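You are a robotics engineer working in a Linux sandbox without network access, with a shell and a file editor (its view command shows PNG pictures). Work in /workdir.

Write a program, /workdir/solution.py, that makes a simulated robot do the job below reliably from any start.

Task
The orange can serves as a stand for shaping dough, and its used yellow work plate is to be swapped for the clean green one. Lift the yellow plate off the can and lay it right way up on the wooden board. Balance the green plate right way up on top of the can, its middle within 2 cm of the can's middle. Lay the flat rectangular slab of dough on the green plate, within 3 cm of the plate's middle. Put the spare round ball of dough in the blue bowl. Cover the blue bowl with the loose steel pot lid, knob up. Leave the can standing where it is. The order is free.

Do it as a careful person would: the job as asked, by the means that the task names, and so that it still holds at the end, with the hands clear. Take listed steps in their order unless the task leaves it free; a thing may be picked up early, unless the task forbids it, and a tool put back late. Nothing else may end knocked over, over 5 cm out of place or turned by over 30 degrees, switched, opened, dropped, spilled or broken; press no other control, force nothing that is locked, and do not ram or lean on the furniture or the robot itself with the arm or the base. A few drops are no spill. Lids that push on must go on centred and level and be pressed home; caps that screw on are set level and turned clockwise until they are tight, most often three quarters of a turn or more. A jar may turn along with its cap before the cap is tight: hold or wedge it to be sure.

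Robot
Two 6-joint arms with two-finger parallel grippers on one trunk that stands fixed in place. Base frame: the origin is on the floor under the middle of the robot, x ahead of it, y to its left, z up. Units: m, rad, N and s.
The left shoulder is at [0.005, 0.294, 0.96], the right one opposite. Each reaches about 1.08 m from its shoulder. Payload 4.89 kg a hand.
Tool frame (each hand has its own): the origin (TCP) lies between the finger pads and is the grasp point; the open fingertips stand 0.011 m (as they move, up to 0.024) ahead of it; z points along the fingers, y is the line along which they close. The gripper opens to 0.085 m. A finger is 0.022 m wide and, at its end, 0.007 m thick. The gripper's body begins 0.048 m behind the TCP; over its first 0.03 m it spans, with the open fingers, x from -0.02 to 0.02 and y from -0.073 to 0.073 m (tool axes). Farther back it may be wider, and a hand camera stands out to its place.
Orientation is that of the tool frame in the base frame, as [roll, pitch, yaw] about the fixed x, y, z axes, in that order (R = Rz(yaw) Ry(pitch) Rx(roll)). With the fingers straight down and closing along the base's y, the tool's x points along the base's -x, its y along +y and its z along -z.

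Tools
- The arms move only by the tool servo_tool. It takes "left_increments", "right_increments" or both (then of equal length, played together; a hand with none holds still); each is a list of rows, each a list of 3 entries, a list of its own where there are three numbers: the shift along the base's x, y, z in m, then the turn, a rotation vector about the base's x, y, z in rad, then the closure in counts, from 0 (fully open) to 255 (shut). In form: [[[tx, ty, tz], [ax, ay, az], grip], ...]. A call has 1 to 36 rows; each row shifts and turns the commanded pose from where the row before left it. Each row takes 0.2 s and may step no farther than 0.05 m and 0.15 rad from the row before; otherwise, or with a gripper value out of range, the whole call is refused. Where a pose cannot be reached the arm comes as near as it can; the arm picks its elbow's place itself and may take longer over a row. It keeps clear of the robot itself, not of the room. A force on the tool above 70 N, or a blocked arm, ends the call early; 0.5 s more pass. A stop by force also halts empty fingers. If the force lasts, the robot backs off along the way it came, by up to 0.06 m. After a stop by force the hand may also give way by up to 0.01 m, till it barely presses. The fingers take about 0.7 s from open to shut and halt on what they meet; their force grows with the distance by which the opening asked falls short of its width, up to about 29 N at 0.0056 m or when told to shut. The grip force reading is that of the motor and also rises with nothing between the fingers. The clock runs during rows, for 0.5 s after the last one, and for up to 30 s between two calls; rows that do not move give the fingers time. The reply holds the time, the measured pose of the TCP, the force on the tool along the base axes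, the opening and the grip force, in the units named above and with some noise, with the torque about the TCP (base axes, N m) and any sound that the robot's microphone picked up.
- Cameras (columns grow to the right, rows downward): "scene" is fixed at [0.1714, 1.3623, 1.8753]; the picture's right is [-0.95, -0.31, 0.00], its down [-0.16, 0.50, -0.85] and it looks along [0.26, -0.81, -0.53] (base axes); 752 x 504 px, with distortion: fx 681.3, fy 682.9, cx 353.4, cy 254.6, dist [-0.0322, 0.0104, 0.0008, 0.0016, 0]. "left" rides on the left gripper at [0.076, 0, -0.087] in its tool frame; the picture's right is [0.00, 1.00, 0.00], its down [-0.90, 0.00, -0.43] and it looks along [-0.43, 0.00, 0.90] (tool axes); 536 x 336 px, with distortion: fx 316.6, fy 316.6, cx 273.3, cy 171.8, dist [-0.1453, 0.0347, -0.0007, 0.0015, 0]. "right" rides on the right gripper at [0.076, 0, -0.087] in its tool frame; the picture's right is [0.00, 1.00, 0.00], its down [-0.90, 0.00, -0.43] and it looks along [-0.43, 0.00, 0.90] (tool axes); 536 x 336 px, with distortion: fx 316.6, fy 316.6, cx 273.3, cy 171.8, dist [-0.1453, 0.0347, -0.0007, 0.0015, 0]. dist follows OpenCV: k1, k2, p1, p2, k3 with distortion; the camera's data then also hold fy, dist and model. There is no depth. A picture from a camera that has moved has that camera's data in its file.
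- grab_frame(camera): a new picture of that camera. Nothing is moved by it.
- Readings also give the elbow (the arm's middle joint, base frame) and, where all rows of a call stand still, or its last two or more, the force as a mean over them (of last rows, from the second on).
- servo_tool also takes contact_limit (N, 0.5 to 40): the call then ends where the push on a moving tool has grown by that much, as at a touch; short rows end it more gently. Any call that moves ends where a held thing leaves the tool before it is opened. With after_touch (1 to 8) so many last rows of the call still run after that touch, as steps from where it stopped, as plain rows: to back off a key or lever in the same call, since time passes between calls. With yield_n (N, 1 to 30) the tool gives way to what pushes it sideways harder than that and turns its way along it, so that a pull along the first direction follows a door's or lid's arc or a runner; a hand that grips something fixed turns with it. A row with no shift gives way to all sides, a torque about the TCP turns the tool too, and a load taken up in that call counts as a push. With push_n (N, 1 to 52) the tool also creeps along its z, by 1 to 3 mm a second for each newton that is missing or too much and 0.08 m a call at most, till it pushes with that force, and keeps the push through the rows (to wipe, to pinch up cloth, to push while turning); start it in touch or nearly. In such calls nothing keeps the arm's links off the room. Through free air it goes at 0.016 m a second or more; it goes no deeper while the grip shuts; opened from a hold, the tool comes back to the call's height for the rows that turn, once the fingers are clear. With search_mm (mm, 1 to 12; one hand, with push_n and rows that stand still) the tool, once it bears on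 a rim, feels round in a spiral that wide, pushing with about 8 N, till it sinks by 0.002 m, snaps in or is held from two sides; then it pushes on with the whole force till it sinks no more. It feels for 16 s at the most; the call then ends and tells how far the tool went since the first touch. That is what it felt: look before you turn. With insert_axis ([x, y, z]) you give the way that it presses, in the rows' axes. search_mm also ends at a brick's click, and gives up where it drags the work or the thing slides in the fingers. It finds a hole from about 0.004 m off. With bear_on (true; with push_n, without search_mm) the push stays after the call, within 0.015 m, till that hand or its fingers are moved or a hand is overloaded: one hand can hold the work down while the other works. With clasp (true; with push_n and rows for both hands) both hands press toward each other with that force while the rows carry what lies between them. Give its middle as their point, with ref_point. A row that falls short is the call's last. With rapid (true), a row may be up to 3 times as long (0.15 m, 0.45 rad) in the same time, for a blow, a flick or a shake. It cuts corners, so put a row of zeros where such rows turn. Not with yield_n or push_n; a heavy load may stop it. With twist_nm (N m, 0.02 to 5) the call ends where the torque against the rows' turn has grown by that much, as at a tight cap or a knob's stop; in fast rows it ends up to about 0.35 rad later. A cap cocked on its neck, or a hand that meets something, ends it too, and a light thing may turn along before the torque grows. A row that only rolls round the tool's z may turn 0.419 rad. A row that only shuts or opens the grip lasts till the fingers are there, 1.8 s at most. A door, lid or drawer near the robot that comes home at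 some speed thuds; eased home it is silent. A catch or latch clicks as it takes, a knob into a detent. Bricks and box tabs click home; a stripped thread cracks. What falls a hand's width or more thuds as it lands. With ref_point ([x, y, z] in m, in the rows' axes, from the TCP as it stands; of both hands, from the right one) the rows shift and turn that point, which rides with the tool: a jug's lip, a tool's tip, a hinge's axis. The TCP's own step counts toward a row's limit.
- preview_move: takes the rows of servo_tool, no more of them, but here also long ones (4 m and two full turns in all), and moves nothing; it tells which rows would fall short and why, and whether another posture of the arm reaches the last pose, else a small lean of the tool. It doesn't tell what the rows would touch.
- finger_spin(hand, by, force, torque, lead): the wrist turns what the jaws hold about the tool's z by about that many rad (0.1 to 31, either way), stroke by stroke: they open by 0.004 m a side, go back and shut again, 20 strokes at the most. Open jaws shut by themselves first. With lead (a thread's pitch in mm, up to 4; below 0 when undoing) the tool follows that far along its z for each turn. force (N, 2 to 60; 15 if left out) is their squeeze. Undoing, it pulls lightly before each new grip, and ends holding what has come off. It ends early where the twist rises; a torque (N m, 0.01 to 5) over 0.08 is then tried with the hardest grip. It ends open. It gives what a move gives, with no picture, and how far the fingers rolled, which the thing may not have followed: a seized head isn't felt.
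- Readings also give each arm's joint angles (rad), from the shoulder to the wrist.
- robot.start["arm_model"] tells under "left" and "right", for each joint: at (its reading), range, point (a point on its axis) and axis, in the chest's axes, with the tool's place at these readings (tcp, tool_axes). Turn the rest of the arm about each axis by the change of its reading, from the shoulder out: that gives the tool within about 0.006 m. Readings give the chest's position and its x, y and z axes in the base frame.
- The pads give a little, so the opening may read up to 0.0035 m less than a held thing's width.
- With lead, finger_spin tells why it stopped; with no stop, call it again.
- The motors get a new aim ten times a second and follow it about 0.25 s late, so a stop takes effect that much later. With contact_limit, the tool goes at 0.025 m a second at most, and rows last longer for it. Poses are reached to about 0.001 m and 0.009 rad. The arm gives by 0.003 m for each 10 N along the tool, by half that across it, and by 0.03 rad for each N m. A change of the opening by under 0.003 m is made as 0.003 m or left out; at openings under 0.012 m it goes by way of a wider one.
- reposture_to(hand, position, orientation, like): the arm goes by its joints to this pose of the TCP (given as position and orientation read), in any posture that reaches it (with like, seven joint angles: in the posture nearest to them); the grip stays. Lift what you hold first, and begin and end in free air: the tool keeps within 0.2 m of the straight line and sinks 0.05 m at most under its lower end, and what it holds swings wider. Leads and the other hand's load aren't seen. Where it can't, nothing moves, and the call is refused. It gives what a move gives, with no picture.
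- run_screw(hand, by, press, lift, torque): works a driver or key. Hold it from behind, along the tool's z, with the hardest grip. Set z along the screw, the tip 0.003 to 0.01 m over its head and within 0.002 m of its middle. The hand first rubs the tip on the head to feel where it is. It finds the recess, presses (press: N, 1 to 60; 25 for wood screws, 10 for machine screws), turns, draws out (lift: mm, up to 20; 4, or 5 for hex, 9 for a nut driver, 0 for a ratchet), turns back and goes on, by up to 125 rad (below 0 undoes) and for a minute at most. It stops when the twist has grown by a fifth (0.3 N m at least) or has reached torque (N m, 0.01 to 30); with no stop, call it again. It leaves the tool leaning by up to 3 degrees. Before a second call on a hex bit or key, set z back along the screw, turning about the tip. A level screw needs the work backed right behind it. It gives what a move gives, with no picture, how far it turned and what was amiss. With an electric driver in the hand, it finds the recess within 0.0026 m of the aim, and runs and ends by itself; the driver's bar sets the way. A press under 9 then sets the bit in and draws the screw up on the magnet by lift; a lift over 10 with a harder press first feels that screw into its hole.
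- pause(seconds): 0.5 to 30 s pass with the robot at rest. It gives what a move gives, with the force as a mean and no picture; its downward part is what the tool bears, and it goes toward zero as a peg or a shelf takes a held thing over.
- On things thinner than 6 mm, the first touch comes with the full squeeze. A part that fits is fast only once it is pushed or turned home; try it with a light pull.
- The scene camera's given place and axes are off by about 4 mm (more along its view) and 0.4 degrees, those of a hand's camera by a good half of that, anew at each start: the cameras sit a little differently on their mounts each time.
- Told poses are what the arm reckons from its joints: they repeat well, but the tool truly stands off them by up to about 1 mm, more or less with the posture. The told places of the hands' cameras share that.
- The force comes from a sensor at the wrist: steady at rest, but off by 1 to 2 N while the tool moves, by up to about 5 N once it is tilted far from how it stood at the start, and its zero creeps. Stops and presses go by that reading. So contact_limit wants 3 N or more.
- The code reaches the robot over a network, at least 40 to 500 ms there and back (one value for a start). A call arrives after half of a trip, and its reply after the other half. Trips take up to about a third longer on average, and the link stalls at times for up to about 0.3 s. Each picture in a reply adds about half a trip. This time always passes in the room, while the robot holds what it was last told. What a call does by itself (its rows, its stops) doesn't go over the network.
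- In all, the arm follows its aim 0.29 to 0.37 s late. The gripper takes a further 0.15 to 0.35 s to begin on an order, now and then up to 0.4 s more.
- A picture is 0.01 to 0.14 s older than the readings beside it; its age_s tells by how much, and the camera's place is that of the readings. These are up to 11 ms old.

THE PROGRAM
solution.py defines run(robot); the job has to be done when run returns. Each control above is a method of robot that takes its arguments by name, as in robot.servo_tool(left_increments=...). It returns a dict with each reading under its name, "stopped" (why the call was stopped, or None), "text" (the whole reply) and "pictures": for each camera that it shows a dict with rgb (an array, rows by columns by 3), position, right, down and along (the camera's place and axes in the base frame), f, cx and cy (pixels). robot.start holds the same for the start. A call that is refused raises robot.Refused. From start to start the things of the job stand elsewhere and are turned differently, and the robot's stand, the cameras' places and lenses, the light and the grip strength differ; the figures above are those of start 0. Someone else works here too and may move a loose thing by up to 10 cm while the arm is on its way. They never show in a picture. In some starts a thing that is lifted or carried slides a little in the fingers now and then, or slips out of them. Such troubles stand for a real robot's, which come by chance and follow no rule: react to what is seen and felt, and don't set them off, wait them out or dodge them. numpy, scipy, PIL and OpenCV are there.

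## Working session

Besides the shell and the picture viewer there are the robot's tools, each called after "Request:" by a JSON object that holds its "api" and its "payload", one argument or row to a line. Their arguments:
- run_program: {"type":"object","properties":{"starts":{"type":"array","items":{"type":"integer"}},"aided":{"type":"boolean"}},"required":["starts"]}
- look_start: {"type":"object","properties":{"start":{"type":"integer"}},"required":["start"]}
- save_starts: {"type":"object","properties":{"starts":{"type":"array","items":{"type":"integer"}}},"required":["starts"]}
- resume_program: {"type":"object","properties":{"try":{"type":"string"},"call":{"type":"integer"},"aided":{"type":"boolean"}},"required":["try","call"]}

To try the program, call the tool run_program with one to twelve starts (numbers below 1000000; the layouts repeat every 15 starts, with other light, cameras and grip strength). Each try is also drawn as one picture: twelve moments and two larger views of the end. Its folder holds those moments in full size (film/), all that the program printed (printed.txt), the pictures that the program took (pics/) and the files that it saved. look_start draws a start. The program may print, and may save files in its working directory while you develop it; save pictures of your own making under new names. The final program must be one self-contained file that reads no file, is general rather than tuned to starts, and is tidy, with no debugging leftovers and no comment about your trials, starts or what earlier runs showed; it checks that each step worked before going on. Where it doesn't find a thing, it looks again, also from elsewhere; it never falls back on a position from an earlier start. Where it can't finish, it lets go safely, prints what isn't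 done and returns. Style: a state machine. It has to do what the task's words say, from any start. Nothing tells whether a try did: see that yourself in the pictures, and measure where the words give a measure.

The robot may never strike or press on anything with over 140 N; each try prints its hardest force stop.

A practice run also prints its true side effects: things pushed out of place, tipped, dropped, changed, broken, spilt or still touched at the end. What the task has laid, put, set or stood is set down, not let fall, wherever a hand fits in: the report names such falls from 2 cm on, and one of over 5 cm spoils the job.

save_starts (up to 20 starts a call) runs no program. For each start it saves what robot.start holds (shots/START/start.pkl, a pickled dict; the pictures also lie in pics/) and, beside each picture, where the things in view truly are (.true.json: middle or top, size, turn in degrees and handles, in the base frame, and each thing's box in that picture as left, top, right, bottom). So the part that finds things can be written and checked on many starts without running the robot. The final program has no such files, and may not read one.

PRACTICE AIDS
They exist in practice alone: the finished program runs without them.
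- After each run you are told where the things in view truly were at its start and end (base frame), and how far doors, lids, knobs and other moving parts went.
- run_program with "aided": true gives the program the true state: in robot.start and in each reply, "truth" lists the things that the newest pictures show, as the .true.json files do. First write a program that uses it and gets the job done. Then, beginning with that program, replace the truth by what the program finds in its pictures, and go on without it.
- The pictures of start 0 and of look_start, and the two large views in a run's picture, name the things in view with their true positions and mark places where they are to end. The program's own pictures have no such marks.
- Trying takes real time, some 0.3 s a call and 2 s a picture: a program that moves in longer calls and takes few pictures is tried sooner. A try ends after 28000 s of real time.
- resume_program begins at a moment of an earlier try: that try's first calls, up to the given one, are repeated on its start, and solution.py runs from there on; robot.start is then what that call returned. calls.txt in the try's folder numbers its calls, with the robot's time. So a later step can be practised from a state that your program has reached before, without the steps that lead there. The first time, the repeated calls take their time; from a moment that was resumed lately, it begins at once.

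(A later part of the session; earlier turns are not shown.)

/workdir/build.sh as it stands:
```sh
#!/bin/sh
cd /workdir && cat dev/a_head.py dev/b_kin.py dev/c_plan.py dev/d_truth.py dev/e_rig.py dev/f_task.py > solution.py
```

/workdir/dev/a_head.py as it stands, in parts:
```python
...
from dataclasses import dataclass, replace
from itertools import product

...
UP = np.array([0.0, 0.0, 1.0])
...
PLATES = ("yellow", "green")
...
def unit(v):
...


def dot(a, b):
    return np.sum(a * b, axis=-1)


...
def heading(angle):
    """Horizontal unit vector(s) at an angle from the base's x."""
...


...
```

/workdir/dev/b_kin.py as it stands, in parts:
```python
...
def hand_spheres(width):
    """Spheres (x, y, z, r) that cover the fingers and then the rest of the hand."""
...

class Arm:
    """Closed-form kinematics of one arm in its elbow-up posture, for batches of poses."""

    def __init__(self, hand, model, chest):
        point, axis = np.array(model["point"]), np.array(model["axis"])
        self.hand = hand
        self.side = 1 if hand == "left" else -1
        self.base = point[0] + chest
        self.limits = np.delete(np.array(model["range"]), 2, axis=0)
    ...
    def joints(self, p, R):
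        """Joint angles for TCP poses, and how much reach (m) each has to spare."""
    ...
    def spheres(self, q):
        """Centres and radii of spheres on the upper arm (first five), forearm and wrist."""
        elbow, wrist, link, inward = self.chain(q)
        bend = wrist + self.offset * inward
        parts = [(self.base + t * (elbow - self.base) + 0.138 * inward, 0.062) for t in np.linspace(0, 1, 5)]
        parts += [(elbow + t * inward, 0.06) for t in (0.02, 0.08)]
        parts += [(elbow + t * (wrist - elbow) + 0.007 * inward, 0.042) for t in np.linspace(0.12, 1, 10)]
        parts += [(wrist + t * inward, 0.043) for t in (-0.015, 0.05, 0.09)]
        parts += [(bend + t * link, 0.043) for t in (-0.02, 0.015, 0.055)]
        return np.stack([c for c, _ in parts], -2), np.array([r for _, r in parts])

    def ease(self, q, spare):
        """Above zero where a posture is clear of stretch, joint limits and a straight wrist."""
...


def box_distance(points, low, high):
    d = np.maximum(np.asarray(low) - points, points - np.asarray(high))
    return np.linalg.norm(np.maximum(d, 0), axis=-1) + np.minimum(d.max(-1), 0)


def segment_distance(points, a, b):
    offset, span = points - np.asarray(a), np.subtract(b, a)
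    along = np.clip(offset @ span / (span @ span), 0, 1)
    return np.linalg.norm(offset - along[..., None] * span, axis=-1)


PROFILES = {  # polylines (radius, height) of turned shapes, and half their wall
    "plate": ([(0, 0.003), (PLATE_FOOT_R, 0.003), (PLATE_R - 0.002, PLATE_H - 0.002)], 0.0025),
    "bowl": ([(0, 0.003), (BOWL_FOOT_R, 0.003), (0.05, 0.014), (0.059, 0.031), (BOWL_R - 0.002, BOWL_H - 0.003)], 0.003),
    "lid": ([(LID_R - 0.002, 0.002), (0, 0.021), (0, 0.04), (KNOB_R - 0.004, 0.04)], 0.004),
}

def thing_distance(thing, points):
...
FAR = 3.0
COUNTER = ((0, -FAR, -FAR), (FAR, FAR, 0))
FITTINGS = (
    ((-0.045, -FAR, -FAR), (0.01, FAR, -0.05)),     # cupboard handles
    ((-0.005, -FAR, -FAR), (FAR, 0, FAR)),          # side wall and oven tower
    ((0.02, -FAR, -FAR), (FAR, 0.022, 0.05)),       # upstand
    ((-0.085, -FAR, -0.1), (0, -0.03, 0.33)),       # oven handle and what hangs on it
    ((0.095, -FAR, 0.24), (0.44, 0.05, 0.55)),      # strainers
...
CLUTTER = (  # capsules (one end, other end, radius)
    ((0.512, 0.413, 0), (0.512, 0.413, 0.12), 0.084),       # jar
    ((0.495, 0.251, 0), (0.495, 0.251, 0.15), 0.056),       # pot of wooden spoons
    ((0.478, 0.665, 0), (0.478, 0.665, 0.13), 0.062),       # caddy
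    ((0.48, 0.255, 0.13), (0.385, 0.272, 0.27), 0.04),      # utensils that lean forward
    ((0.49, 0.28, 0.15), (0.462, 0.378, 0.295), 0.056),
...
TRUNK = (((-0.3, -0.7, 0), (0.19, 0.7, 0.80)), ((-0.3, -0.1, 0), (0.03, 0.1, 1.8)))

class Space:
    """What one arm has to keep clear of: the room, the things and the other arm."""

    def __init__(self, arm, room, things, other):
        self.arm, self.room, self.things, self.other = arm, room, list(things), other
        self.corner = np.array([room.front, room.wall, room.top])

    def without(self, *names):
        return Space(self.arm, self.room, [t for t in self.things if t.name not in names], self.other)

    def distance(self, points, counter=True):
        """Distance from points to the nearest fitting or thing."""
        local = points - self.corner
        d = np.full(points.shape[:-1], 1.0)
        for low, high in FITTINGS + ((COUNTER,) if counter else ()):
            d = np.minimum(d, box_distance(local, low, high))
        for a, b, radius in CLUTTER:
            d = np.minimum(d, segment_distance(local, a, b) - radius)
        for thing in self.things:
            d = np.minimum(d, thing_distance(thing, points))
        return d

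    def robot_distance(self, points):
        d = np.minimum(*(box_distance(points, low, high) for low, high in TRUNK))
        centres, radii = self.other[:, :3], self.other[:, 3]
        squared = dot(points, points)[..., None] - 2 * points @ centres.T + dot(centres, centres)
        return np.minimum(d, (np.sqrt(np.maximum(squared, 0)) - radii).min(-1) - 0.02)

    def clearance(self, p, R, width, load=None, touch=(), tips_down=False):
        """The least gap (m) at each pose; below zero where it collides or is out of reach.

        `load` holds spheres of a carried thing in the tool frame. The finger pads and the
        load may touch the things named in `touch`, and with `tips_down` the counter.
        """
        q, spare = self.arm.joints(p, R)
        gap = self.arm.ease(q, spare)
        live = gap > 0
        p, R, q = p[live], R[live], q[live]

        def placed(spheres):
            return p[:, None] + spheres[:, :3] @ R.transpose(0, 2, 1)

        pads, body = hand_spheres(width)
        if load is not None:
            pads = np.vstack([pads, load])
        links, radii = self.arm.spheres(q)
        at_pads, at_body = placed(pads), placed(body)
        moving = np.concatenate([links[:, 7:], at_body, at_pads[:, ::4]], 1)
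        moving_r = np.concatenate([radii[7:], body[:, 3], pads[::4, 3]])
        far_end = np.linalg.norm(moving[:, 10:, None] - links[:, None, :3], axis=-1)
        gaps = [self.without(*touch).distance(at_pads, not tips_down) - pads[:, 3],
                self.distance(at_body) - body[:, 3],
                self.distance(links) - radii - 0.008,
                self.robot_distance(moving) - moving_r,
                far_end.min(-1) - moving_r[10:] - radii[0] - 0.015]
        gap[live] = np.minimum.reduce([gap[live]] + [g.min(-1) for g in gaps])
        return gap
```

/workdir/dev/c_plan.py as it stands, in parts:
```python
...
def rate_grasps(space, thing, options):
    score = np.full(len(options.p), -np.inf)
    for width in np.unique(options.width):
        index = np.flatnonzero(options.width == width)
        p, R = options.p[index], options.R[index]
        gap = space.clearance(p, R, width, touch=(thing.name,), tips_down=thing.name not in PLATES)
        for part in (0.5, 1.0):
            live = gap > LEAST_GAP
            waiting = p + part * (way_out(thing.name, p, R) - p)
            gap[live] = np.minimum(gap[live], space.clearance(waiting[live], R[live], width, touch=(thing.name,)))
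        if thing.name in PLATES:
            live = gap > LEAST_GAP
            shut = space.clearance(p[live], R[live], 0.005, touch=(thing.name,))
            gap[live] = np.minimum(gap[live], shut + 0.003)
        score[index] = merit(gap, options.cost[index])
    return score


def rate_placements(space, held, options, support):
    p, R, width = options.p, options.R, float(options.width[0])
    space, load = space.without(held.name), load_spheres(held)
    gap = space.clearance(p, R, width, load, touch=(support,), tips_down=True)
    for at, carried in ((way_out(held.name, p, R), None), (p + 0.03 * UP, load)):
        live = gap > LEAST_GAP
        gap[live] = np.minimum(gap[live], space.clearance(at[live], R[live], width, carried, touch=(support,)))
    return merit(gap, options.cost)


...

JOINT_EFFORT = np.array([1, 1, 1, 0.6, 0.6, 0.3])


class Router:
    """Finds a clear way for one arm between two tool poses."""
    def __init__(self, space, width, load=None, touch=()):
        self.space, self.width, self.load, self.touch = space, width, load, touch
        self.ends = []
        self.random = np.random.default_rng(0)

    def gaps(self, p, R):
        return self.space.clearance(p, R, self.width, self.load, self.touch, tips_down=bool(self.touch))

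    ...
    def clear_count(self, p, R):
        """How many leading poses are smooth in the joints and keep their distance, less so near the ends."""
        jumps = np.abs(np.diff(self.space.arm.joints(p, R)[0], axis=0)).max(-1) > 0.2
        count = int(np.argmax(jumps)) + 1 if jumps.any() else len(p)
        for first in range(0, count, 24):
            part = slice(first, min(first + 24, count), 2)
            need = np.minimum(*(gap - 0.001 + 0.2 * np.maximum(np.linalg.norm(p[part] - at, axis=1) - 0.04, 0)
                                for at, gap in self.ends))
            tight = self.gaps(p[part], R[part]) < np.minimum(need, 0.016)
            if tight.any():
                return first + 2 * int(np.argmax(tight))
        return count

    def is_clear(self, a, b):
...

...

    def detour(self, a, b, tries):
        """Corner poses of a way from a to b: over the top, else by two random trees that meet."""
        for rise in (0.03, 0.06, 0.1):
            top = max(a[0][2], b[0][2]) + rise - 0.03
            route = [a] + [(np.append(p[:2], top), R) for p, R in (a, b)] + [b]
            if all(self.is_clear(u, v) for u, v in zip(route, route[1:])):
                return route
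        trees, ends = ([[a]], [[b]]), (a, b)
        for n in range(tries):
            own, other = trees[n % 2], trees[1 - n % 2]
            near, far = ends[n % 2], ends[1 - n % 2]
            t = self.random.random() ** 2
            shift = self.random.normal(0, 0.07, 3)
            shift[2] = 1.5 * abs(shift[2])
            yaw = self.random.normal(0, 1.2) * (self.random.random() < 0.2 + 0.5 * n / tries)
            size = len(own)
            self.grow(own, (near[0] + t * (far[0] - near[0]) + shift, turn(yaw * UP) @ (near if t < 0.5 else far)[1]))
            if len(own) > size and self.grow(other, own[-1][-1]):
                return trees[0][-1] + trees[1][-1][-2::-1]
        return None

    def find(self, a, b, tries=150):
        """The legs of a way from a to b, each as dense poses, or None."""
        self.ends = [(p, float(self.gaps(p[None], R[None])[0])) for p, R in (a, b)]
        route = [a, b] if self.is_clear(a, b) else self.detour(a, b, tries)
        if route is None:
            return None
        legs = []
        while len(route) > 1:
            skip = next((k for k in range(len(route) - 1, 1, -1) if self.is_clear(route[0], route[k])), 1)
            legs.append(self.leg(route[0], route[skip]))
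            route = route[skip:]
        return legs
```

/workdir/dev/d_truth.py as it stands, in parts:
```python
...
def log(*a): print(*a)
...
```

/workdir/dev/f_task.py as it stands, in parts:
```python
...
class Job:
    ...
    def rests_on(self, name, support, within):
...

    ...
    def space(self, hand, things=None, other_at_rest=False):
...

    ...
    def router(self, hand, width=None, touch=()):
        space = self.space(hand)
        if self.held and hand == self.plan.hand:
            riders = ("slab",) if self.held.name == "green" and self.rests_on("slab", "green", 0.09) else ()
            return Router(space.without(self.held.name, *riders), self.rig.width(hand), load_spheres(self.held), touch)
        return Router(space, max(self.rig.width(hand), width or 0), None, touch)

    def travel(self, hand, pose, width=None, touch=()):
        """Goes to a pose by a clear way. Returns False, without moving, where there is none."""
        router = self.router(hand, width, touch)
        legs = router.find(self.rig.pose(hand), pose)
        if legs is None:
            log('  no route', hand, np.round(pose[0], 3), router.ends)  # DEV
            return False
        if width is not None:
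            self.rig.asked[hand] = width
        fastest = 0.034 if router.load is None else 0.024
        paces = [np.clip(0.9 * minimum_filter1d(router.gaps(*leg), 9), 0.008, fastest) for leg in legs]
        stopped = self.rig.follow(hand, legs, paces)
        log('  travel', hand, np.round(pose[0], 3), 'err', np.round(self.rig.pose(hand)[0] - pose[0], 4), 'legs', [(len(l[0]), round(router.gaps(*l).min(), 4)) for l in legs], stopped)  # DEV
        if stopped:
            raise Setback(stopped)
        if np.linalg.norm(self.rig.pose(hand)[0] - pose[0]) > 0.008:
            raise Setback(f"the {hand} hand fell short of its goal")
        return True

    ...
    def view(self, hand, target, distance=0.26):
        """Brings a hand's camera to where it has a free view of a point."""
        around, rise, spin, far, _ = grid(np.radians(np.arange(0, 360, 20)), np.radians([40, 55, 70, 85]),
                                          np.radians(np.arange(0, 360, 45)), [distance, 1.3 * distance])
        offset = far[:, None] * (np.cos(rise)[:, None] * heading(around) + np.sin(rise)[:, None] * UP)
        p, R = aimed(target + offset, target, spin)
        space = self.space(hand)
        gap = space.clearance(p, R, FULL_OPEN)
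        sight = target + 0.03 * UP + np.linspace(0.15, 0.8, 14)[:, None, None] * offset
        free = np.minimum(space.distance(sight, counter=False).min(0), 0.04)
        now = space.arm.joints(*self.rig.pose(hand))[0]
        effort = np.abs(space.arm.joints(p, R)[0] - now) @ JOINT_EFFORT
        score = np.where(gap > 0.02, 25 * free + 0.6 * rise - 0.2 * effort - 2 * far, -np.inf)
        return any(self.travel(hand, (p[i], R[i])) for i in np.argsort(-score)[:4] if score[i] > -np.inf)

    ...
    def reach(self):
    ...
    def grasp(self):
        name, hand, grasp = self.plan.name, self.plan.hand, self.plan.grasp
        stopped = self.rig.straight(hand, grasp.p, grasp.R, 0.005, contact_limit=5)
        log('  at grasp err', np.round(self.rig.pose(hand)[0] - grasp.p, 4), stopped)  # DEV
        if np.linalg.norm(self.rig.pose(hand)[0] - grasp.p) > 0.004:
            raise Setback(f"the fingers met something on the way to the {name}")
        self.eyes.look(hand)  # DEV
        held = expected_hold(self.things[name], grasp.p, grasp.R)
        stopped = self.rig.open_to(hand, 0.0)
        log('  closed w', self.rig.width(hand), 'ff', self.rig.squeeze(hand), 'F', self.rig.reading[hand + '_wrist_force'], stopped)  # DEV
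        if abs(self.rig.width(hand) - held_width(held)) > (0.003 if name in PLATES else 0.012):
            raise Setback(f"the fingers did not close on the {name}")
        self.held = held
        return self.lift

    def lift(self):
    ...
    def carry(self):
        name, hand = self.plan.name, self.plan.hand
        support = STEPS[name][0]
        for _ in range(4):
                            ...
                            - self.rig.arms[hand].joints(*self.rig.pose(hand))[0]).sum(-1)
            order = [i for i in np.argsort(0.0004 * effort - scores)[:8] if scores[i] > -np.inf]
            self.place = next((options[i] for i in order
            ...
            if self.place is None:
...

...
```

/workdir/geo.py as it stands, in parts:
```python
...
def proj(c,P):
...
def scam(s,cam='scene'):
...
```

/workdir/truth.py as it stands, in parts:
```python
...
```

```bash
cd /workdir; kill -- -$(cat /tmp/bash_jobs.1000/05cd9a4e8822/pid) 2>/dev/null; python3 - <<'E'
s=open('dev/b_kin.py').read()
i=s.index('class Space:')
s=s[:i]+'''class Space:
    """What one arm has to keep clear of: the room, the things and the other arm."""

    def __init__(self, arm, room, things, other):
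        self.arm, self.room, self.things, self.other = arm, room, list(things), other
        self.corner = np.array([room.front, room.wall, room.top])

    def without(self, *names):
        return Space(self.arm, self.room, [t for t in self.things if t.name not in names], self.other)

    def distance(self, points, exempt=0, touch=()):
        """Distance from points (..., n, 3) to the nearest fitting or thing.

        The first `exempt` points ignore what is named in `touch`, which may include "counter".
        """
        local = points - self.corner
        fixed = [box_distance(local, low, high) for low, high in FITTINGS]
        fixed += [segment_distance(local, a, b) - radius for a, b, radius in CLUTTER]
        named = {thing.name: thing_distance(thing, points) for thing in self.things}
        named["counter"] = box_distance(local, *COUNTER)
        for name in named.keys() & set(touch):
            named[name][..., :exempt] = FAR
        return np.minimum.reduce(fixed + list(named.values()))

    def robot_distance(self, points):
        d = np.minimum(*(box_distance(points, low, high) for low, high in TRUNK))
        return np.minimum(d, sphere_distance(points, self.other[:, :3], self.other[:, 3]) - 0.02)

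    def clearance(self, p, R, width, load=None, touch=()):
        """The least gap (m) at each pose; below zero where it collides or is out of reach.

        `load` holds spheres of a carried thing in the tool frame. The finger pads and the
        load may touch what is named in `touch`.
        """
        q, spare = self.arm.joints(p, R)
        gap = self.arm.ease(q, spare)
        live = gap > 0
        p, R, q = p[live], R[live], q[live]
        pads, body = hand_spheres(width)
        if load is not None:
            pads = np.vstack([pads, load])
        hand = np.vstack([pads, body])
        links, link_radii = self.arm.spheres(q)
        points = np.concatenate([p[:, None] + hand[:, :3] @ R.transpose(0, 2, 1), links[:, ::-1]], 1)
        radii = np.concatenate([hand[:, 3], link_radii[::-1] + 0.008])
        moving, outer = slice(0, -UPPER_ARM - 2, 2), slice(0, len(hand), 2)
        gaps = [self.distance(points, len(pads), touch) - radii,
                self.robot_distance(points[:, moving]) - radii[moving],
                sphere_distance(points[:, outer], links[:, :3], link_radii[:3]) - radii[outer] - 0.018]
        gap[live] = np.minimum.reduce([gap[live]] + [g.min(-1) for g in gaps])
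        return gap
'''
s=s.replace('''def box_distance(points, low, high):
    d = np.maximum(np.asarray(low) - points, points - np.asarray(high))
    return np.linalg.norm(np.maximum(d, 0), axis=-1) + np.minimum(d.max(-1), 0)


def segment_distance(points, a, b):
    offset, span = points - np.asarray(a), np.subtract(b, a)
    along = np.clip(offset @ span / (span @ span), 0, 1)
    return np.linalg.norm(offset - along[..., None] * span, axis=-1)
''','''def box_distance(points, low, high):
    sides = [np.maximum(a - points[..., k], points[..., k] - b) for k, (a, b) in enumerate(zip(low, high))]
    return np.sqrt(sum(np.maximum(side, 0) ** 2 for side in sides)) + np.minimum(reduce(np.maximum, sides), 0)


def segment_distance(points, a, b):
    offset, span = points - np.asarray(a), np.subtract(b, a)
    offset -= np.clip(offset @ span / (span @ span), 0, 1)[..., None] * span
    return np.sqrt(dot(offset, offset))


def sphere_distance(points, centres, radii):
    squared = (dot(points, points)[..., None] - 2 * points @ np.swapaxes(centres, -1, -2)
               + dot(centres, centres)[..., None, :])
    return (np.sqrt(np.maximum(squared, 0)) - radii).min(-1)
''')
s=s.replace('class Arm:','UPPER_ARM = 5    # spheres on the upper arm\n\n\nclass Arm:').replace("on the upper arm (first five), forearm","on the upper arm, elbow, forearm").replace("np.linspace(0, 1, 5)]","np.linspace(0, 1, UPPER_ARM)]")
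open('dev/b_kin.py','w').write(s)
s=open('dev/a_head.py').read()
s=s.replace("from itertools import product","from functools import reduce").replace("return np.sum(a * b, axis=-1)",'return np.einsum("...i,...i->...", a, b)')
open('dev/a_head.py','w').write(s)
s=open('dev/c_plan.py').read()
s=s.replace("touch=(thing.name,), tips_down=thing.name not in PLATES)","touch=(thing.name,) if thing.name in PLATES else (thing.name, \"counter\"))")
s=s.replace("touch=(support,), tips_down=True)","touch=(support, \"counter\"))")
s=s.replace("self.touch, tips_down=bool(self.touch))","self.touch)")
s=s.replace('''            shift = self.random.normal(0, 0.07, 3)
            shift[2] = 1.5 * abs(shift[2])
''','''            shift = self.random.normal([-0.02, 0, 0.05], [0.08, 0.1, 0.07])
''').replace("tries=150","tries=600")
s=s.replace("self.gaps(p[part], R[part]) < np.minimum(need, 0.016)","self.gaps(p[part], R[part]) < np.minimum(need, self.margin)").replace("self.ends = []","self.ends, self.margin = [], 0.016")
s=s.replace("            own, other = trees[n % 2]","            self.margin = 0.016 - 0.008 * n / tries\n            own, other = trees[n % 2]")
s=s.replace("                return trees[0][-1] + trees[1][-1][-2::-1]","                log('    rrt', n)  # DEV\n                return trees[0][-1] + trees[1][-1][-2::-1]")
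open('dev/c_plan.py','w').write(s)
s=open('dev/f_task.py').read()
s=s.replace('''            riders = ("slab",) if self.held.name == "green" and self.rests_on("slab", "green", 0.09) else ()
            return Router(space.without(self.held.name, *riders)''','''            return Router(space.without(self.held.name, *self.riders)''')
s=s.replace("        self.held = held\n","        self.held = held\n        self.riders = (\"slab\",) if name == \"green\" and self.rests_on(\"slab\", name, 0.09) else ()\n")
s=s.replace("space.distance(sight, counter=False).min(0)","space.distance(sight, len(offset), (\"counter\",)).min(0)")
s=s.replace("router.ends)  # DEV","[round(e[1], 4) for e in router.ends])  # DEV").replace("round(router.gaps(*l).min(), 4)","round(float(router.gaps(*l).min()), 4)")
s=s.replace("[:8] if scores","[:3] if scores")
open('dev/f_task.py','w').write(s)
E
./build.sh; export OMP_NUM_THREADS=1; (timeout 500 python3 fake.py 0 1 2 3 4 5 6 > /tmp/f1.txt 2>&1 &  timeout 500 python3 fake.py 7 8 9 10 11 12 13 14 > /tmp/f2.txt 2>&1; wait); cat /tmp/f1.txt /tmp/f2.txt | grep -v -E '^STATE|travel|held|closed|at grasp|down err|MOVED|  plan|  place' | tr '\n' '|' | tr -s ' ' | sed 's/===/\n/g' | cut -c1-600
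```

```text
 start 0| rrt 43| no route left [0.535 0.017 1.064] [0.0091, 0.025]| no route left [0.537 0.005 1.064] [0.0091, 0.025]| no route left [ 0.541 -0.007 1.064] [0.0091, 0.025]|carry: no way to set the green down| rrt 59| rrt 5| rrt 3| rrt 0| rrt 72| rrt 7| rrt 5| rrt 2| no route left [ 0.599 -0.201 1.036] [0.0083, 0.0263]| no route left [ 0.599 -0.201 1.036] [0.0083, 0.0263]| no route left [ 0.599 -0.202 1.036] [0.0083, 0.0263]|carry: no way to set the lid down| rrt 39| rrt 2| no route left [ 0.597 -0.203 1.035] [0.0083, 0.0263]| no route left [ 0.597 -0.202 1.035] [0.0083, 0.0263]| no route left 
 start 1| rrt 5| rrt 128| rrt 23| rrt 0| rrt 0| rrt 23| rrt 36| rrt 5| no route left [ 0.648 -0.2 1.036] [0.0083, 0.0263]| no route left [ 0.648 -0.2 1.036] [0.0083, 0.0263]| no route left [ 0.648 -0.2 1.036] [0.0083, 0.0263]|carry: no way to set the lid down| rrt 4| rrt 2| no route left [ 0.648 -0.2 1.036] [0.0083, 0.0263]| no route left [ 0.648 -0.2 1.036] [0.0083, 0.0263]| no route left [ 0.648 -0.2 1.036] [0.0083, 0.0263]|carry: no way to set the lid down| rrt 2| rrt 314| rrt 0|cpu 27.264514446258545 calls 75 time 265.30000000000007|
 start 2| rrt 9| rrt 107| rrt 0| rrt 26| rrt 199| rrt 0| rrt 17| no route left [ 0.696 -0.242 1.033] [0.0045, 0.0263]| rrt 303|cpu 17.819814682006836 calls 59 time 214.10000000000002|
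 start 3| rrt 9| rrt 5| rrt 14| rrt 0| rrt 6| rrt 0| rrt 31| rrt 180| rrt 9| rrt 18| rrt 527|cpu 17.062596797943115 calls 56 time 198.20000000000002|
 start 4| rrt 0| rrt 7| rrt 2| rrt 27| rrt 36| rrt 89| rrt 18| rrt 594|cpu 16.036683797836304 calls 55 time 174.30000000000007|
 start 5| rrt 25| rrt 0| rrt 10| rrt 55| rrt 0| rrt 75| rrt 64| rrt 2| rrt 5| no route right [ 0.599 -0.299 1.036] [0.0045, 0.0171]| no route right [ 0.598 -0.299 1.036] [0.0045, 0.0142]| no route right [ 0.599 -0.299 1.036] [0.0045, 0.0157]|carry: no way to set the lid down| rrt 0| rrt 55| rrt 565|cpu 25.077655792236328 calls 69 time 244.10000000000008|
 start 6| rrt 69| rrt 80| no route left [ 0.7 -0.21 0.967] [0.0126, 0.0226]| no route left [ 0.7 -0.21 0.96] [0.0126, 0.0206]| no route left [ 0.7 -0.21 0.967] [0.0126, 0.0225]|carry: no way to set the ball down| rrt 4| rrt 0| rrt 80| rrt 27| rrt 9| rrt 10| no route left [ 0.696 -0.192 1.033] [0.0045, 0.0263]| rrt 303|cpu 26.890206336975098 calls 68 time 240.40000000000003|
 start 7| rrt 9| rrt 27| rrt 32| rrt 199| rrt 0| rrt 17| no route left [ 0.696 -0.242 1.033] [0.0045, 0.0263]| rrt 303|cpu 18.27985143661499 calls 54 time 184.20000000000002|
 start 8| rrt 9| rrt 5| rrt 32| rrt 199| rrt 0| rrt 17| no route left [ 0.696 -0.242 1.033] [0.0045, 0.0263]| rrt 303|cpu 17.23160147666931 calls 54 time 181.60000000000002|
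 start 9| rrt 25| rrt 0| rrt 7| rrt 26| rrt 89| rrt 18| no route right [ 0.649 -0.299 1.036] [0.0045, 0.0173]| no route right [ 0.648 -0.299 1.036] [0.0045, 0.0143]| no route right [ 0.649 -0.299 1.036] [0.0045, 0.0161]|carry: no way to set the lid down| rrt 0| rrt 38| rrt 596|cpu 23.679630756378174 calls 71 time 244.10000000000005|
 start 10| rrt 6| rrt 9| rrt 4| rrt 14| rrt 2| rrt 45| rrt 6| rrt 1| no route left [ 0.598 -0.25 1.036] [0.0083, 0.0263]| no route left [ 0.598 -0.25 1.036] [0.0083, 0.0263]| no route left [ 0.598 -0.25 1.036] [0.0083, 0.0263]|carry: no way to set the lid down| rrt 56| rrt 5| no route right [ 0.597 -0.248 1.035] [0.0083, 0.0239]| no route right [ 0.597 -0.247 1.035] [0.0083, 0.0198]| no route right [ 0.597 -0.248 1.035] [0.0083, 0.019]|carry: no way to set the lid down| rrt 0| rrt 0| rrt 1| no route left [ 0.597 -0.251 1.035] [0.0083, 0.0263]| no route left [ 0.596 -0.251 1.035] [0.0083, 0.026
 start 11| rrt 0| rrt 6| rrt 0| rrt 0| rrt 23| rrt 36| rrt 5| no route left [ 0.648 -0.2 1.036] [0.0083, 0.0263]| no route left [ 0.648 -0.2 1.036] [0.0083, 0.0263]| no route left [ 0.648 -0.2 1.036] [0.0083, 0.0263]|carry: no way to set the lid down| rrt 4| rrt 2| no route left [ 0.648 -0.2 1.036] [0.0083, 0.0263]| no route left [ 0.648 -0.2 1.036] [0.0083, 0.0263]| no route left [ 0.648 -0.2 1.036] [0.0083, 0.0263]|carry: no way to set the lid down| rrt 2| rrt 314| rrt 0|cpu 28.97152876853943 calls 76 time 273.80000000000007|
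 start 12| rrt 41| rrt 3| rrt 71| rrt 3| rrt 13| rrt 550| rrt 0|cpu 19.934736490249634 calls 55 time 190.9|
 start 13| rrt 571| rrt 6| rrt 0| rrt 18| rrt 91| rrt 27| rrt 5| no route left [ 0.648 -0.2 1.036] [0.0083, 0.0263]| no route left [ 0.648 -0.2 1.036] [0.0083, 0.0263]| no route left [ 0.648 -0.2 1.036] [0.0083, 0.0263]|carry: no way to set the lid down| rrt 4| rrt 2| no route left [ 0.648 -0.2 1.036] [0.0083, 0.0263]| no route left [ 0.648 -0.2 1.036] [0.0083, 0.0263]| no route left [ 0.648 -0.2 1.036] [0.0083, 0.0263]|carry: no way to set the lid down| rrt 2| rrt 314| rrt 0|cpu 30.55952548980713 calls 80 time 311.2|
 start 14| rrt 6| rrt 0| rrt 110| rrt 191| rrt 26| rrt 180| rrt 9| rrt 18| rrt 596|cpu 18.754069328308105 calls 59 time 221.70000000000007|
```

```bash
cd /workdir; ls runs/002_start0 runs/003_start0 | head -80; python3 - <<'E'
import cv2,numpy as np
from geo import *
ims=[]
for s in (0,1,5,12):
    c=scam(s); uv=proj(c,[[0.15,0.02,1.0]])[0].astype(int)
    im=c['rgb'][...,::-1]; im=cv2.copyMakeBorder(im,150,150,150,150,0)
    ims.append(cv2.resize(im[uv[1]+150-110:uv[1]+150+110,uv[0]+150-150:uv[0]+150+150],None,fx=3,fy=3,interpolation=cv2.INTER_CUBIC))
cv2.imwrite('view/o.png',np.vstack([np.hstack(ims[:2]),np.hstack(ims[2:])]))
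E
```

```text
runs/002_start0:
calls.txt
film
film.png
pics
printed.txt
snap_1.pkl
snap_10.pkl
snap_11.pkl
snap_12.pkl
snap_13.pkl
snap_14.pkl
snap_15.pkl
snap_16.pkl
snap_17.pkl
snap_2.pkl
snap_3.pkl
snap_4.pkl
snap_5.pkl
snap_6.pkl
snap_7.pkl
snap_8.pkl
snap_9.pkl
solution.py

runs/003_start0:
calls.txt
film
film.png
pics
printed.txt
snap_1.pkl
snap_10.pkl
snap_11.pkl
snap_12.pkl
snap_13.pkl
snap_14.pkl
snap_15.pkl
snap_16.pkl
snap_17.pkl
snap_18.pkl
snap_19.pkl
snap_2.pkl
snap_20.pkl
snap_21.pkl
snap_22.pkl
snap_23.pkl
snap_24.pkl
snap_25.pkl
snap_26.pkl
snap_27.pkl
snap_28.pkl
snap_29.pkl
snap_3.pkl
snap_30.pkl
snap_4.pkl
snap_5.pkl
snap_6.pkl
snap_8.pkl
snap_9.pkl
snap_top.pkl
solution.py
```

View /workdir/view/o.png

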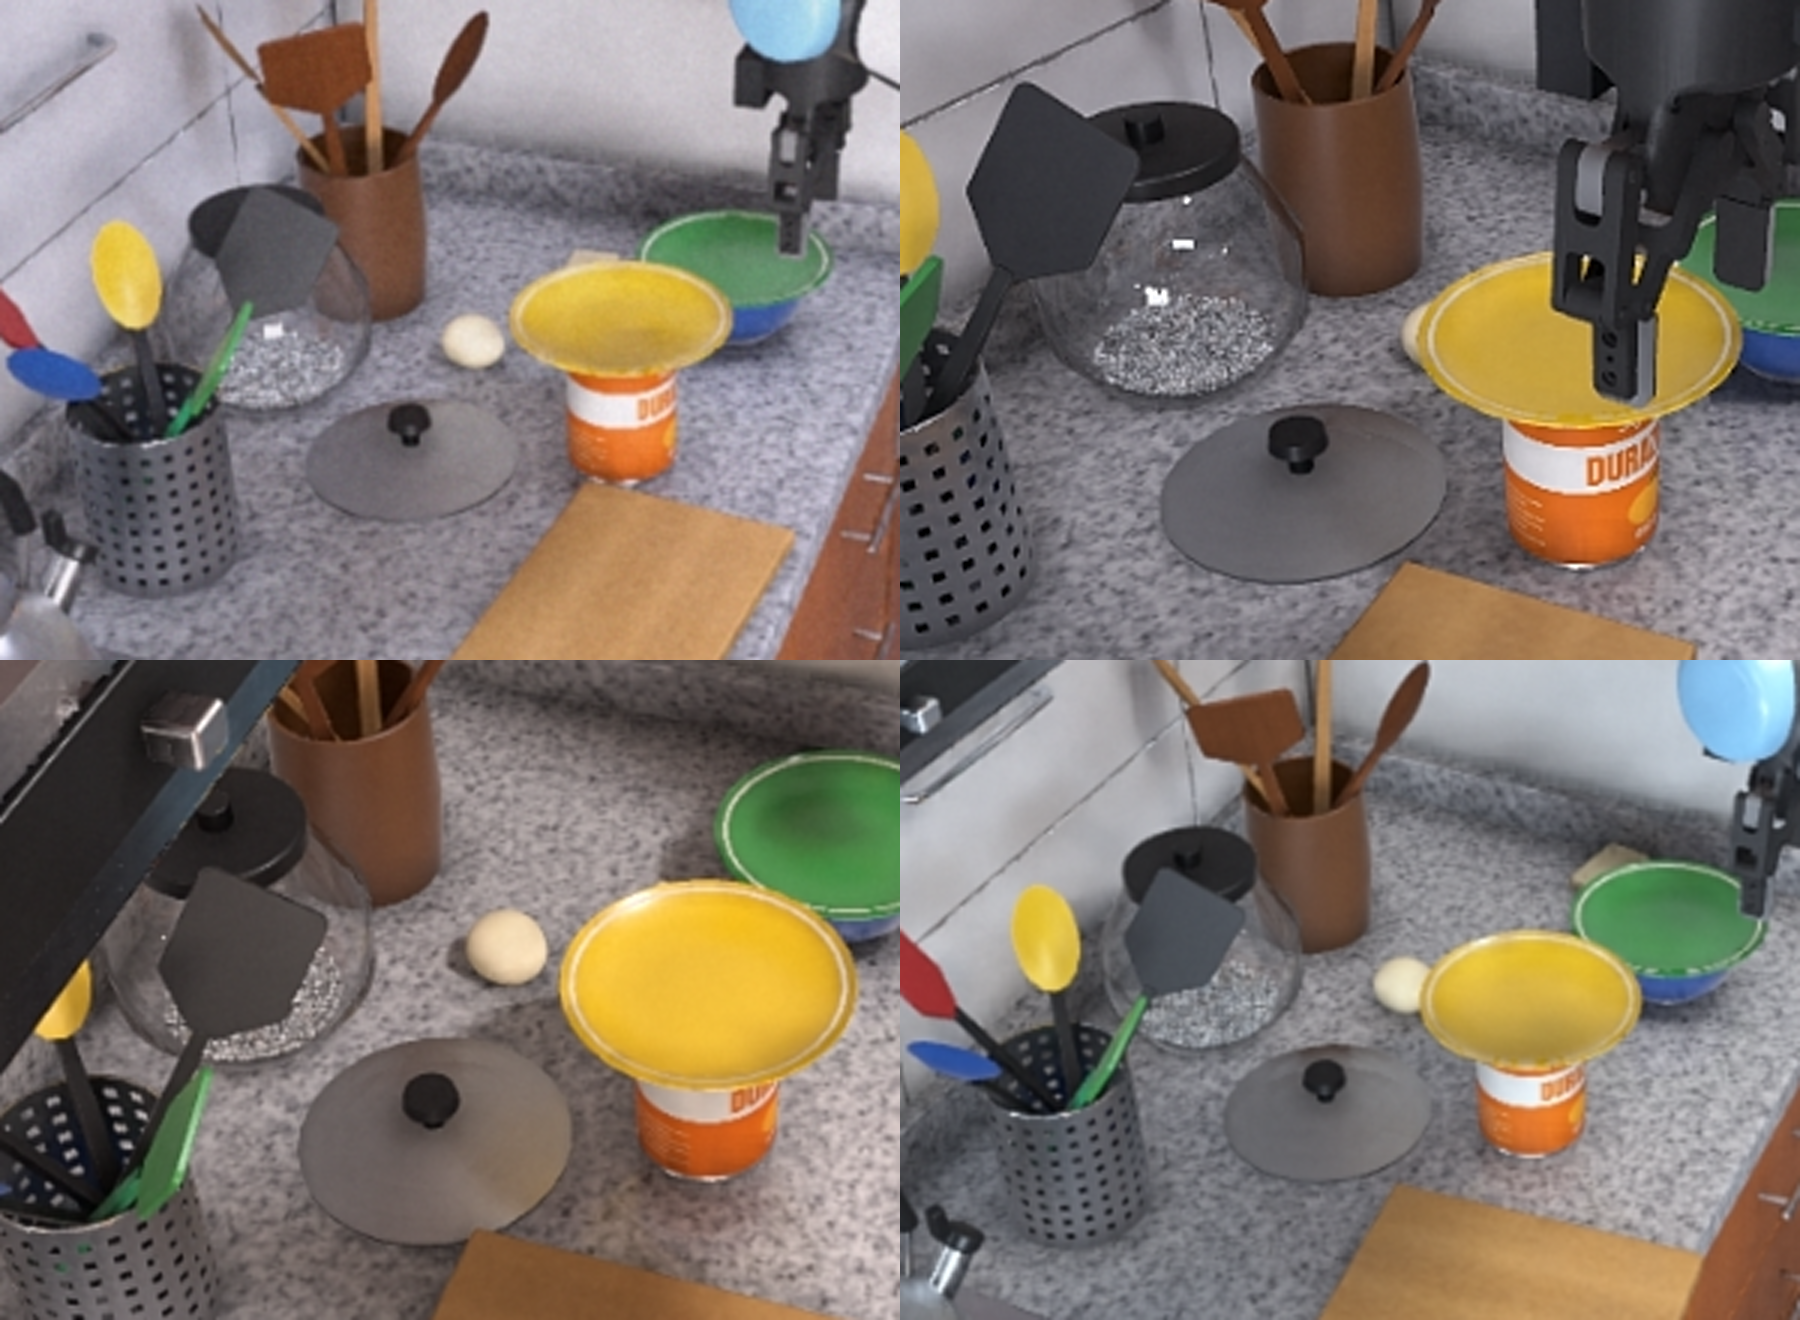

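```bash
cd /workdir; python3 - <<'E'
s=open('dev/b_kin.py').read()
s=s.replace('''    ((0.512, 0.413, 0), (0.512, 0.413, 0.12), 0.084),       # jar
''','''    ((0.512, 0.413, 0.04), (0.512, 0.413, 0.06), 0.084),    # jar
    ((0.512, 0.413, 0.06), (0.512, 0.413, 0.145), 0.058),
''')
open('dev/b_kin.py','w').write(s)
s=open('dev/c_plan.py').read()
i=s.index('    def detour('); j=s.index("        for n in range(tries):\n            self.margin")
s=s[:i]+'''    def climb(self, pose):
        """Routes that lead ever farther out of a pose, upward and away from what is near."""
        routes = [[pose]]
        for _ in range(9):
            p, R = routes[-1][-1]
            ahead = p + CLIMBING_STEPS
            gain = np.minimum(self.gaps(ahead, np.tile(R, (len(ahead), 1, 1))), 0.03) + 0.25 * ahead[:, 2]
            step = next((ahead[i] for i in np.argsort(-gain)[:3] if self.is_clear((p, R), (ahead[i], R))), None)
            if step is None:
                break
            routes.append(routes[-1] + [(step, R)])
        return routes

    def detour(self, a, b, tries):
        """Corner poses of a way from a to b: over the top, else by two random trees that meet."""
        trees, ends = (self.climb(a), self.climb(b)), (a, b)
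        for up, down in sorted(product(trees[0][::-2], trees[1][::-2]), key=lambda pair: len(pair[0]) + len(pair[1])):
            if self.is_clear(up[-1], down[-1]):
                return up + down[::-1]
'''+s[j:]
s=s.replace('''JOINT_EFFORT = np.array([1, 1, 1, 0.6, 0.6, 0.3])
''','''JOINT_EFFORT = np.array([1, 1, 1, 0.6, 0.6, 0.3])
CLIMBING_STEPS = 0.022 * unit([UP] + [heading(a) + rise * UP for a in np.arange(12) * np.pi / 6 for rise in (0, 0.7, 2)])
''')
open('dev/c_plan.py','w').write(s)
s=open('dev/a_head.py').read()
s=s.replace("from functools import reduce","from functools import reduce\nfrom itertools import product")
open('dev/a_head.py','w').write(s)
E
./build.sh; export OMP_NUM_THREADS=1; (timeout 500 python3 fake.py 0 1 2 3 4 5 6 > /tmp/f1.txt 2>&1 &  timeout 500 python3 fake.py 7 8 9 10 11 12 13 14 > /tmp/f2.txt 2>&1; wait); cat /tmp/f1.txt /tmp/f2.txt | grep -v -E '^STATE|travel|held|closed|at grasp|down err|MOVED|  plan|  place' | tr '\n' '|' | tr -s ' ' | sed 's/===/\n/g' | cut -c1-600
cat > ovl.py <<'E'
import cv2,numpy as np,sys
from geo import *
import solution as S
ims=[]
for s in (0,1,5,12):
    c=scam(s); uv=proj(c,[[0.2,0.02,1.05]])[0].astype(int)
    k=3; im=cv2.resize(c['rgb'][...,::-1],None,fx=k,fy=k,interpolation=cv2.INTER_CUBIC)
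    for a,b,r in S.CLUTTER:
        m=np.zeros(im.shape[:2],'u1')
        for t in np.linspace(0,1,12):
            P=np.array(a)+t*(np.array(b)-a)+[-0.182,-0.428,0.9]
            u=proj(c,[P])[0]*k+(k-1)/2; cv2.circle(m,tuple(u.astype(int)),int(r*c['f']/((P-c['position'])@c['along'])*k),255,-1)
        cv2.drawContours(im,cv2.findContours(m,0,1)[0],-1,(0,255,255),1)
    im=cv2.copyMakeBorder(im,450,450,450,450,0); uv=uv*k+450
    ims.append(im[uv[1]-380:uv[1]+380,uv[0]-450:uv[0]+450])
cv2.imwrite('view/o.png',np.vstack([np.hstack(ims[:2]),np.hstack(ims[2:])]))
E
python3 ovl.py
```

```text
 start 0| rrt 43| no route left [0.535 0.017 1.064] [0.0091, 0.025]| no route left [0.537 0.005 1.064] [0.0091, 0.025]| no route left [ 0.541 -0.007 1.064] [0.0091, 0.025]|carry: no way to set the green down| rrt 58| rrt 0| no route left [ 0.599 -0.201 1.036] [0.0097, 0.0263]| no route left [ 0.599 -0.201 1.036] [0.0097, 0.0263]| no route left [ 0.599 -0.201 1.036] [0.0097, 0.0263]|carry: no way to set the lid down| rrt 1| rrt 596| rrt 0|cpu 38.17807221412659 calls 75 time 272.5|
 start 1| rrt 31| rrt 0| rrt 0| no route left [ 0.648 -0.2 1.036] [0.0097, 0.0263]| no route left [ 0.648 -0.2 1.036] [0.0097, 0.0263]| no route left [ 0.648 -0.2 1.036] [0.0097, 0.0263]|carry: no way to set the lid down| rrt 0| no route left [ 0.648 -0.2 1.036] [0.0083, 0.0263]| rrt 533| rrt 0|cpu 29.055014848709106 calls 68 time 239.4|
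 start 2| rrt 9| rrt 19| no route left [ 0.696 -0.242 1.033] [0.0045, 0.0263]| no route left [ 0.695 -0.243 1.033] [0.0045, 0.0263]| no route left [ 0.694 -0.244 1.033] [0.0045, 0.0263]|carry: no way to set the lid down| rrt 0| no route left [ 0.694 -0.242 1.032] [0.0083, 0.0263]| no route left [ 0.695 -0.241 1.032] [0.0083, 0.0244]| no route left [ 0.693 -0.243 1.032] [0.0083, 0.0263]|carry: no way to set the lid down| rrt 0| rrt 276| rrt 0|cpu 36.291019439697266 calls 78 time 279.80000000000007|
 start 3| rrt 9| rrt 0| rrt 0| rrt 19| rrt 543|cpu 21.22359323501587 calls 55 time 190.70000000000005|
 start 4| rrt 0| rrt 1| rrt 6| no route right [ 0.649 -0.299 1.036] [0.0097, 0.0172]| no route right [ 0.648 -0.299 1.036] [0.0097, 0.0142]| no route right [ 0.649 -0.299 1.036] [0.0097, 0.016]|carry: no way to set the lid down| rrt 0| rrt 596|cpu 28.05514430999756 calls 65 time 227.10000000000002|
 start 5| rrt 25| rrt 8| rrt 0| rrt 0| no route right [ 0.599 -0.299 1.036] [0.0045, 0.0171]| no route right [ 0.598 -0.299 1.036] [0.0045, 0.0142]| no route right [ 0.599 -0.299 1.036] [0.0045, 0.0157]|carry: no way to set the lid down| rrt 596|cpu 27.79326319694519 calls 68 time 250.80000000000004|
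 start 6| no route left [ 0.696 -0.192 1.033] [0.0045, 0.0263]| rrt 303|cpu 18.766247987747192 calls 55 time 192.10000000000002|
 start 7| rrt 9| rrt 19| no route left [ 0.696 -0.242 1.033] [0.0045, 0.0263]| no route left [ 0.695 -0.243 1.033] [0.0045, 0.0263]| no route left [ 0.694 -0.244 1.033] [0.0045, 0.0263]|carry: no way to set the lid down| rrt 0| no route left [ 0.694 -0.242 1.032] [0.0083, 0.0263]| no route left [ 0.695 -0.241 1.032] [0.0083, 0.0244]| no route left [ 0.693 -0.243 1.032] [0.0083, 0.0263]|carry: no way to set the lid down| rrt 0| rrt 276| rrt 0|cpu 35.42837905883789 calls 72 time 245.60000000000008|
 start 8| rrt 9| rrt 19| no route left [ 0.696 -0.242 1.033] [0.0045, 0.0263]| no route left [ 0.695 -0.243 1.033] [0.0045, 0.0263]| no route left [ 0.694 -0.244 1.033] [0.0045, 0.0263]|carry: no way to set the lid down| rrt 0| no route left [ 0.694 -0.242 1.032] [0.0083, 0.0263]| no route left [ 0.695 -0.241 1.032] [0.0083, 0.0244]| no route left [ 0.693 -0.243 1.032] [0.0083, 0.0263]|carry: no way to set the lid down| rrt 0| rrt 276| rrt 0|cpu 37.22780156135559 calls 72 time 244.4000000000001|
 start 9| rrt 31| rrt 0| rrt 6| no route right [ 0.649 -0.299 1.036] [0.0045, 0.0173]| no route right [ 0.648 -0.299 1.036] [0.0045, 0.0143]| no route right [ 0.649 -0.299 1.036] [0.0045, 0.0161]|carry: no way to set the lid down| rrt 0| rrt 596|cpu 27.806375980377197 calls 68 time 259.0|
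 start 10| rrt 6| no route left [ 0.598 -0.25 1.036] [0.0097, 0.0263]| no route left [ 0.598 -0.25 1.036] [0.0097, 0.0263]| no route left [ 0.598 -0.25 1.036] [0.0097, 0.0263]|carry: no way to set the lid down| rrt 2| no route right [ 0.597 -0.248 1.035] [0.0083, 0.0239]| no route right [ 0.597 -0.247 1.035] [0.0083, 0.0198]| no route right [ 0.597 -0.248 1.035] [0.0083, 0.019]|carry: no way to set the lid down| rrt 0| rrt 416| rrt 0|cpu 36.30623173713684 calls 76 time 278.2|
 start 11| rrt 0| rrt 0| rrt 0| rrt 0| no route left [ 0.648 -0.2 1.036] [0.0097, 0.0263]| no route left [ 0.648 -0.2 1.036] [0.0097, 0.0263]| no route left [ 0.648 -0.2 1.036] [0.0097, 0.0263]|carry: no way to set the lid down| rrt 0| no route left [ 0.648 -0.2 1.036] [0.0083, 0.0263]| rrt 533| rrt 0|cpu 29.484980821609497 calls 69 time 254.30000000000004|
 start 12| rrt 40| rrt 396| rrt 2|cpu 21.586562395095825 calls 54 time 180.00000000000003|
 start 13| rrt 571| rrt 0| rrt 0| no route left [ 0.648 -0.2 1.036] [0.0097, 0.0263]| no route left [ 0.648 -0.2 1.036] [0.0097, 0.0263]| no route left [ 0.648 -0.2 1.036] [0.0097, 0.0263]|carry: no way to set the lid down| rrt 0| no route left [ 0.648 -0.2 1.036] [0.0083, 0.0263]| rrt 533| rrt 0|cpu 29.84020495414734 calls 73 time 279.90000000000003|
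 start 14| rrt 0| rrt 64| rrt 191| rrt 19| no route right [ 0.647 -0.248 1.035] [0.0097, 0.0262]| no route right [ 0.647 -0.247 1.035] [0.0097, 0.0222]| no route right [ 0.648 -0.247 1.035] [0.0097, 0.0183]|carry: no way to set the lid down| rrt 0| no route right [ 0.647 -0.248 1.035] [0.0083, 0.0262]| no route right [ 0.647 -0.247 1.035] [0.0083, 0.0222]| no route right [ 0.648 -0.247 1.035] [0.0083, 0.0183]|carry: no way to set the lid down| rrt 0| rrt 425|cpu 36.84078073501587 calls 78 time 280.80000000000007|
```

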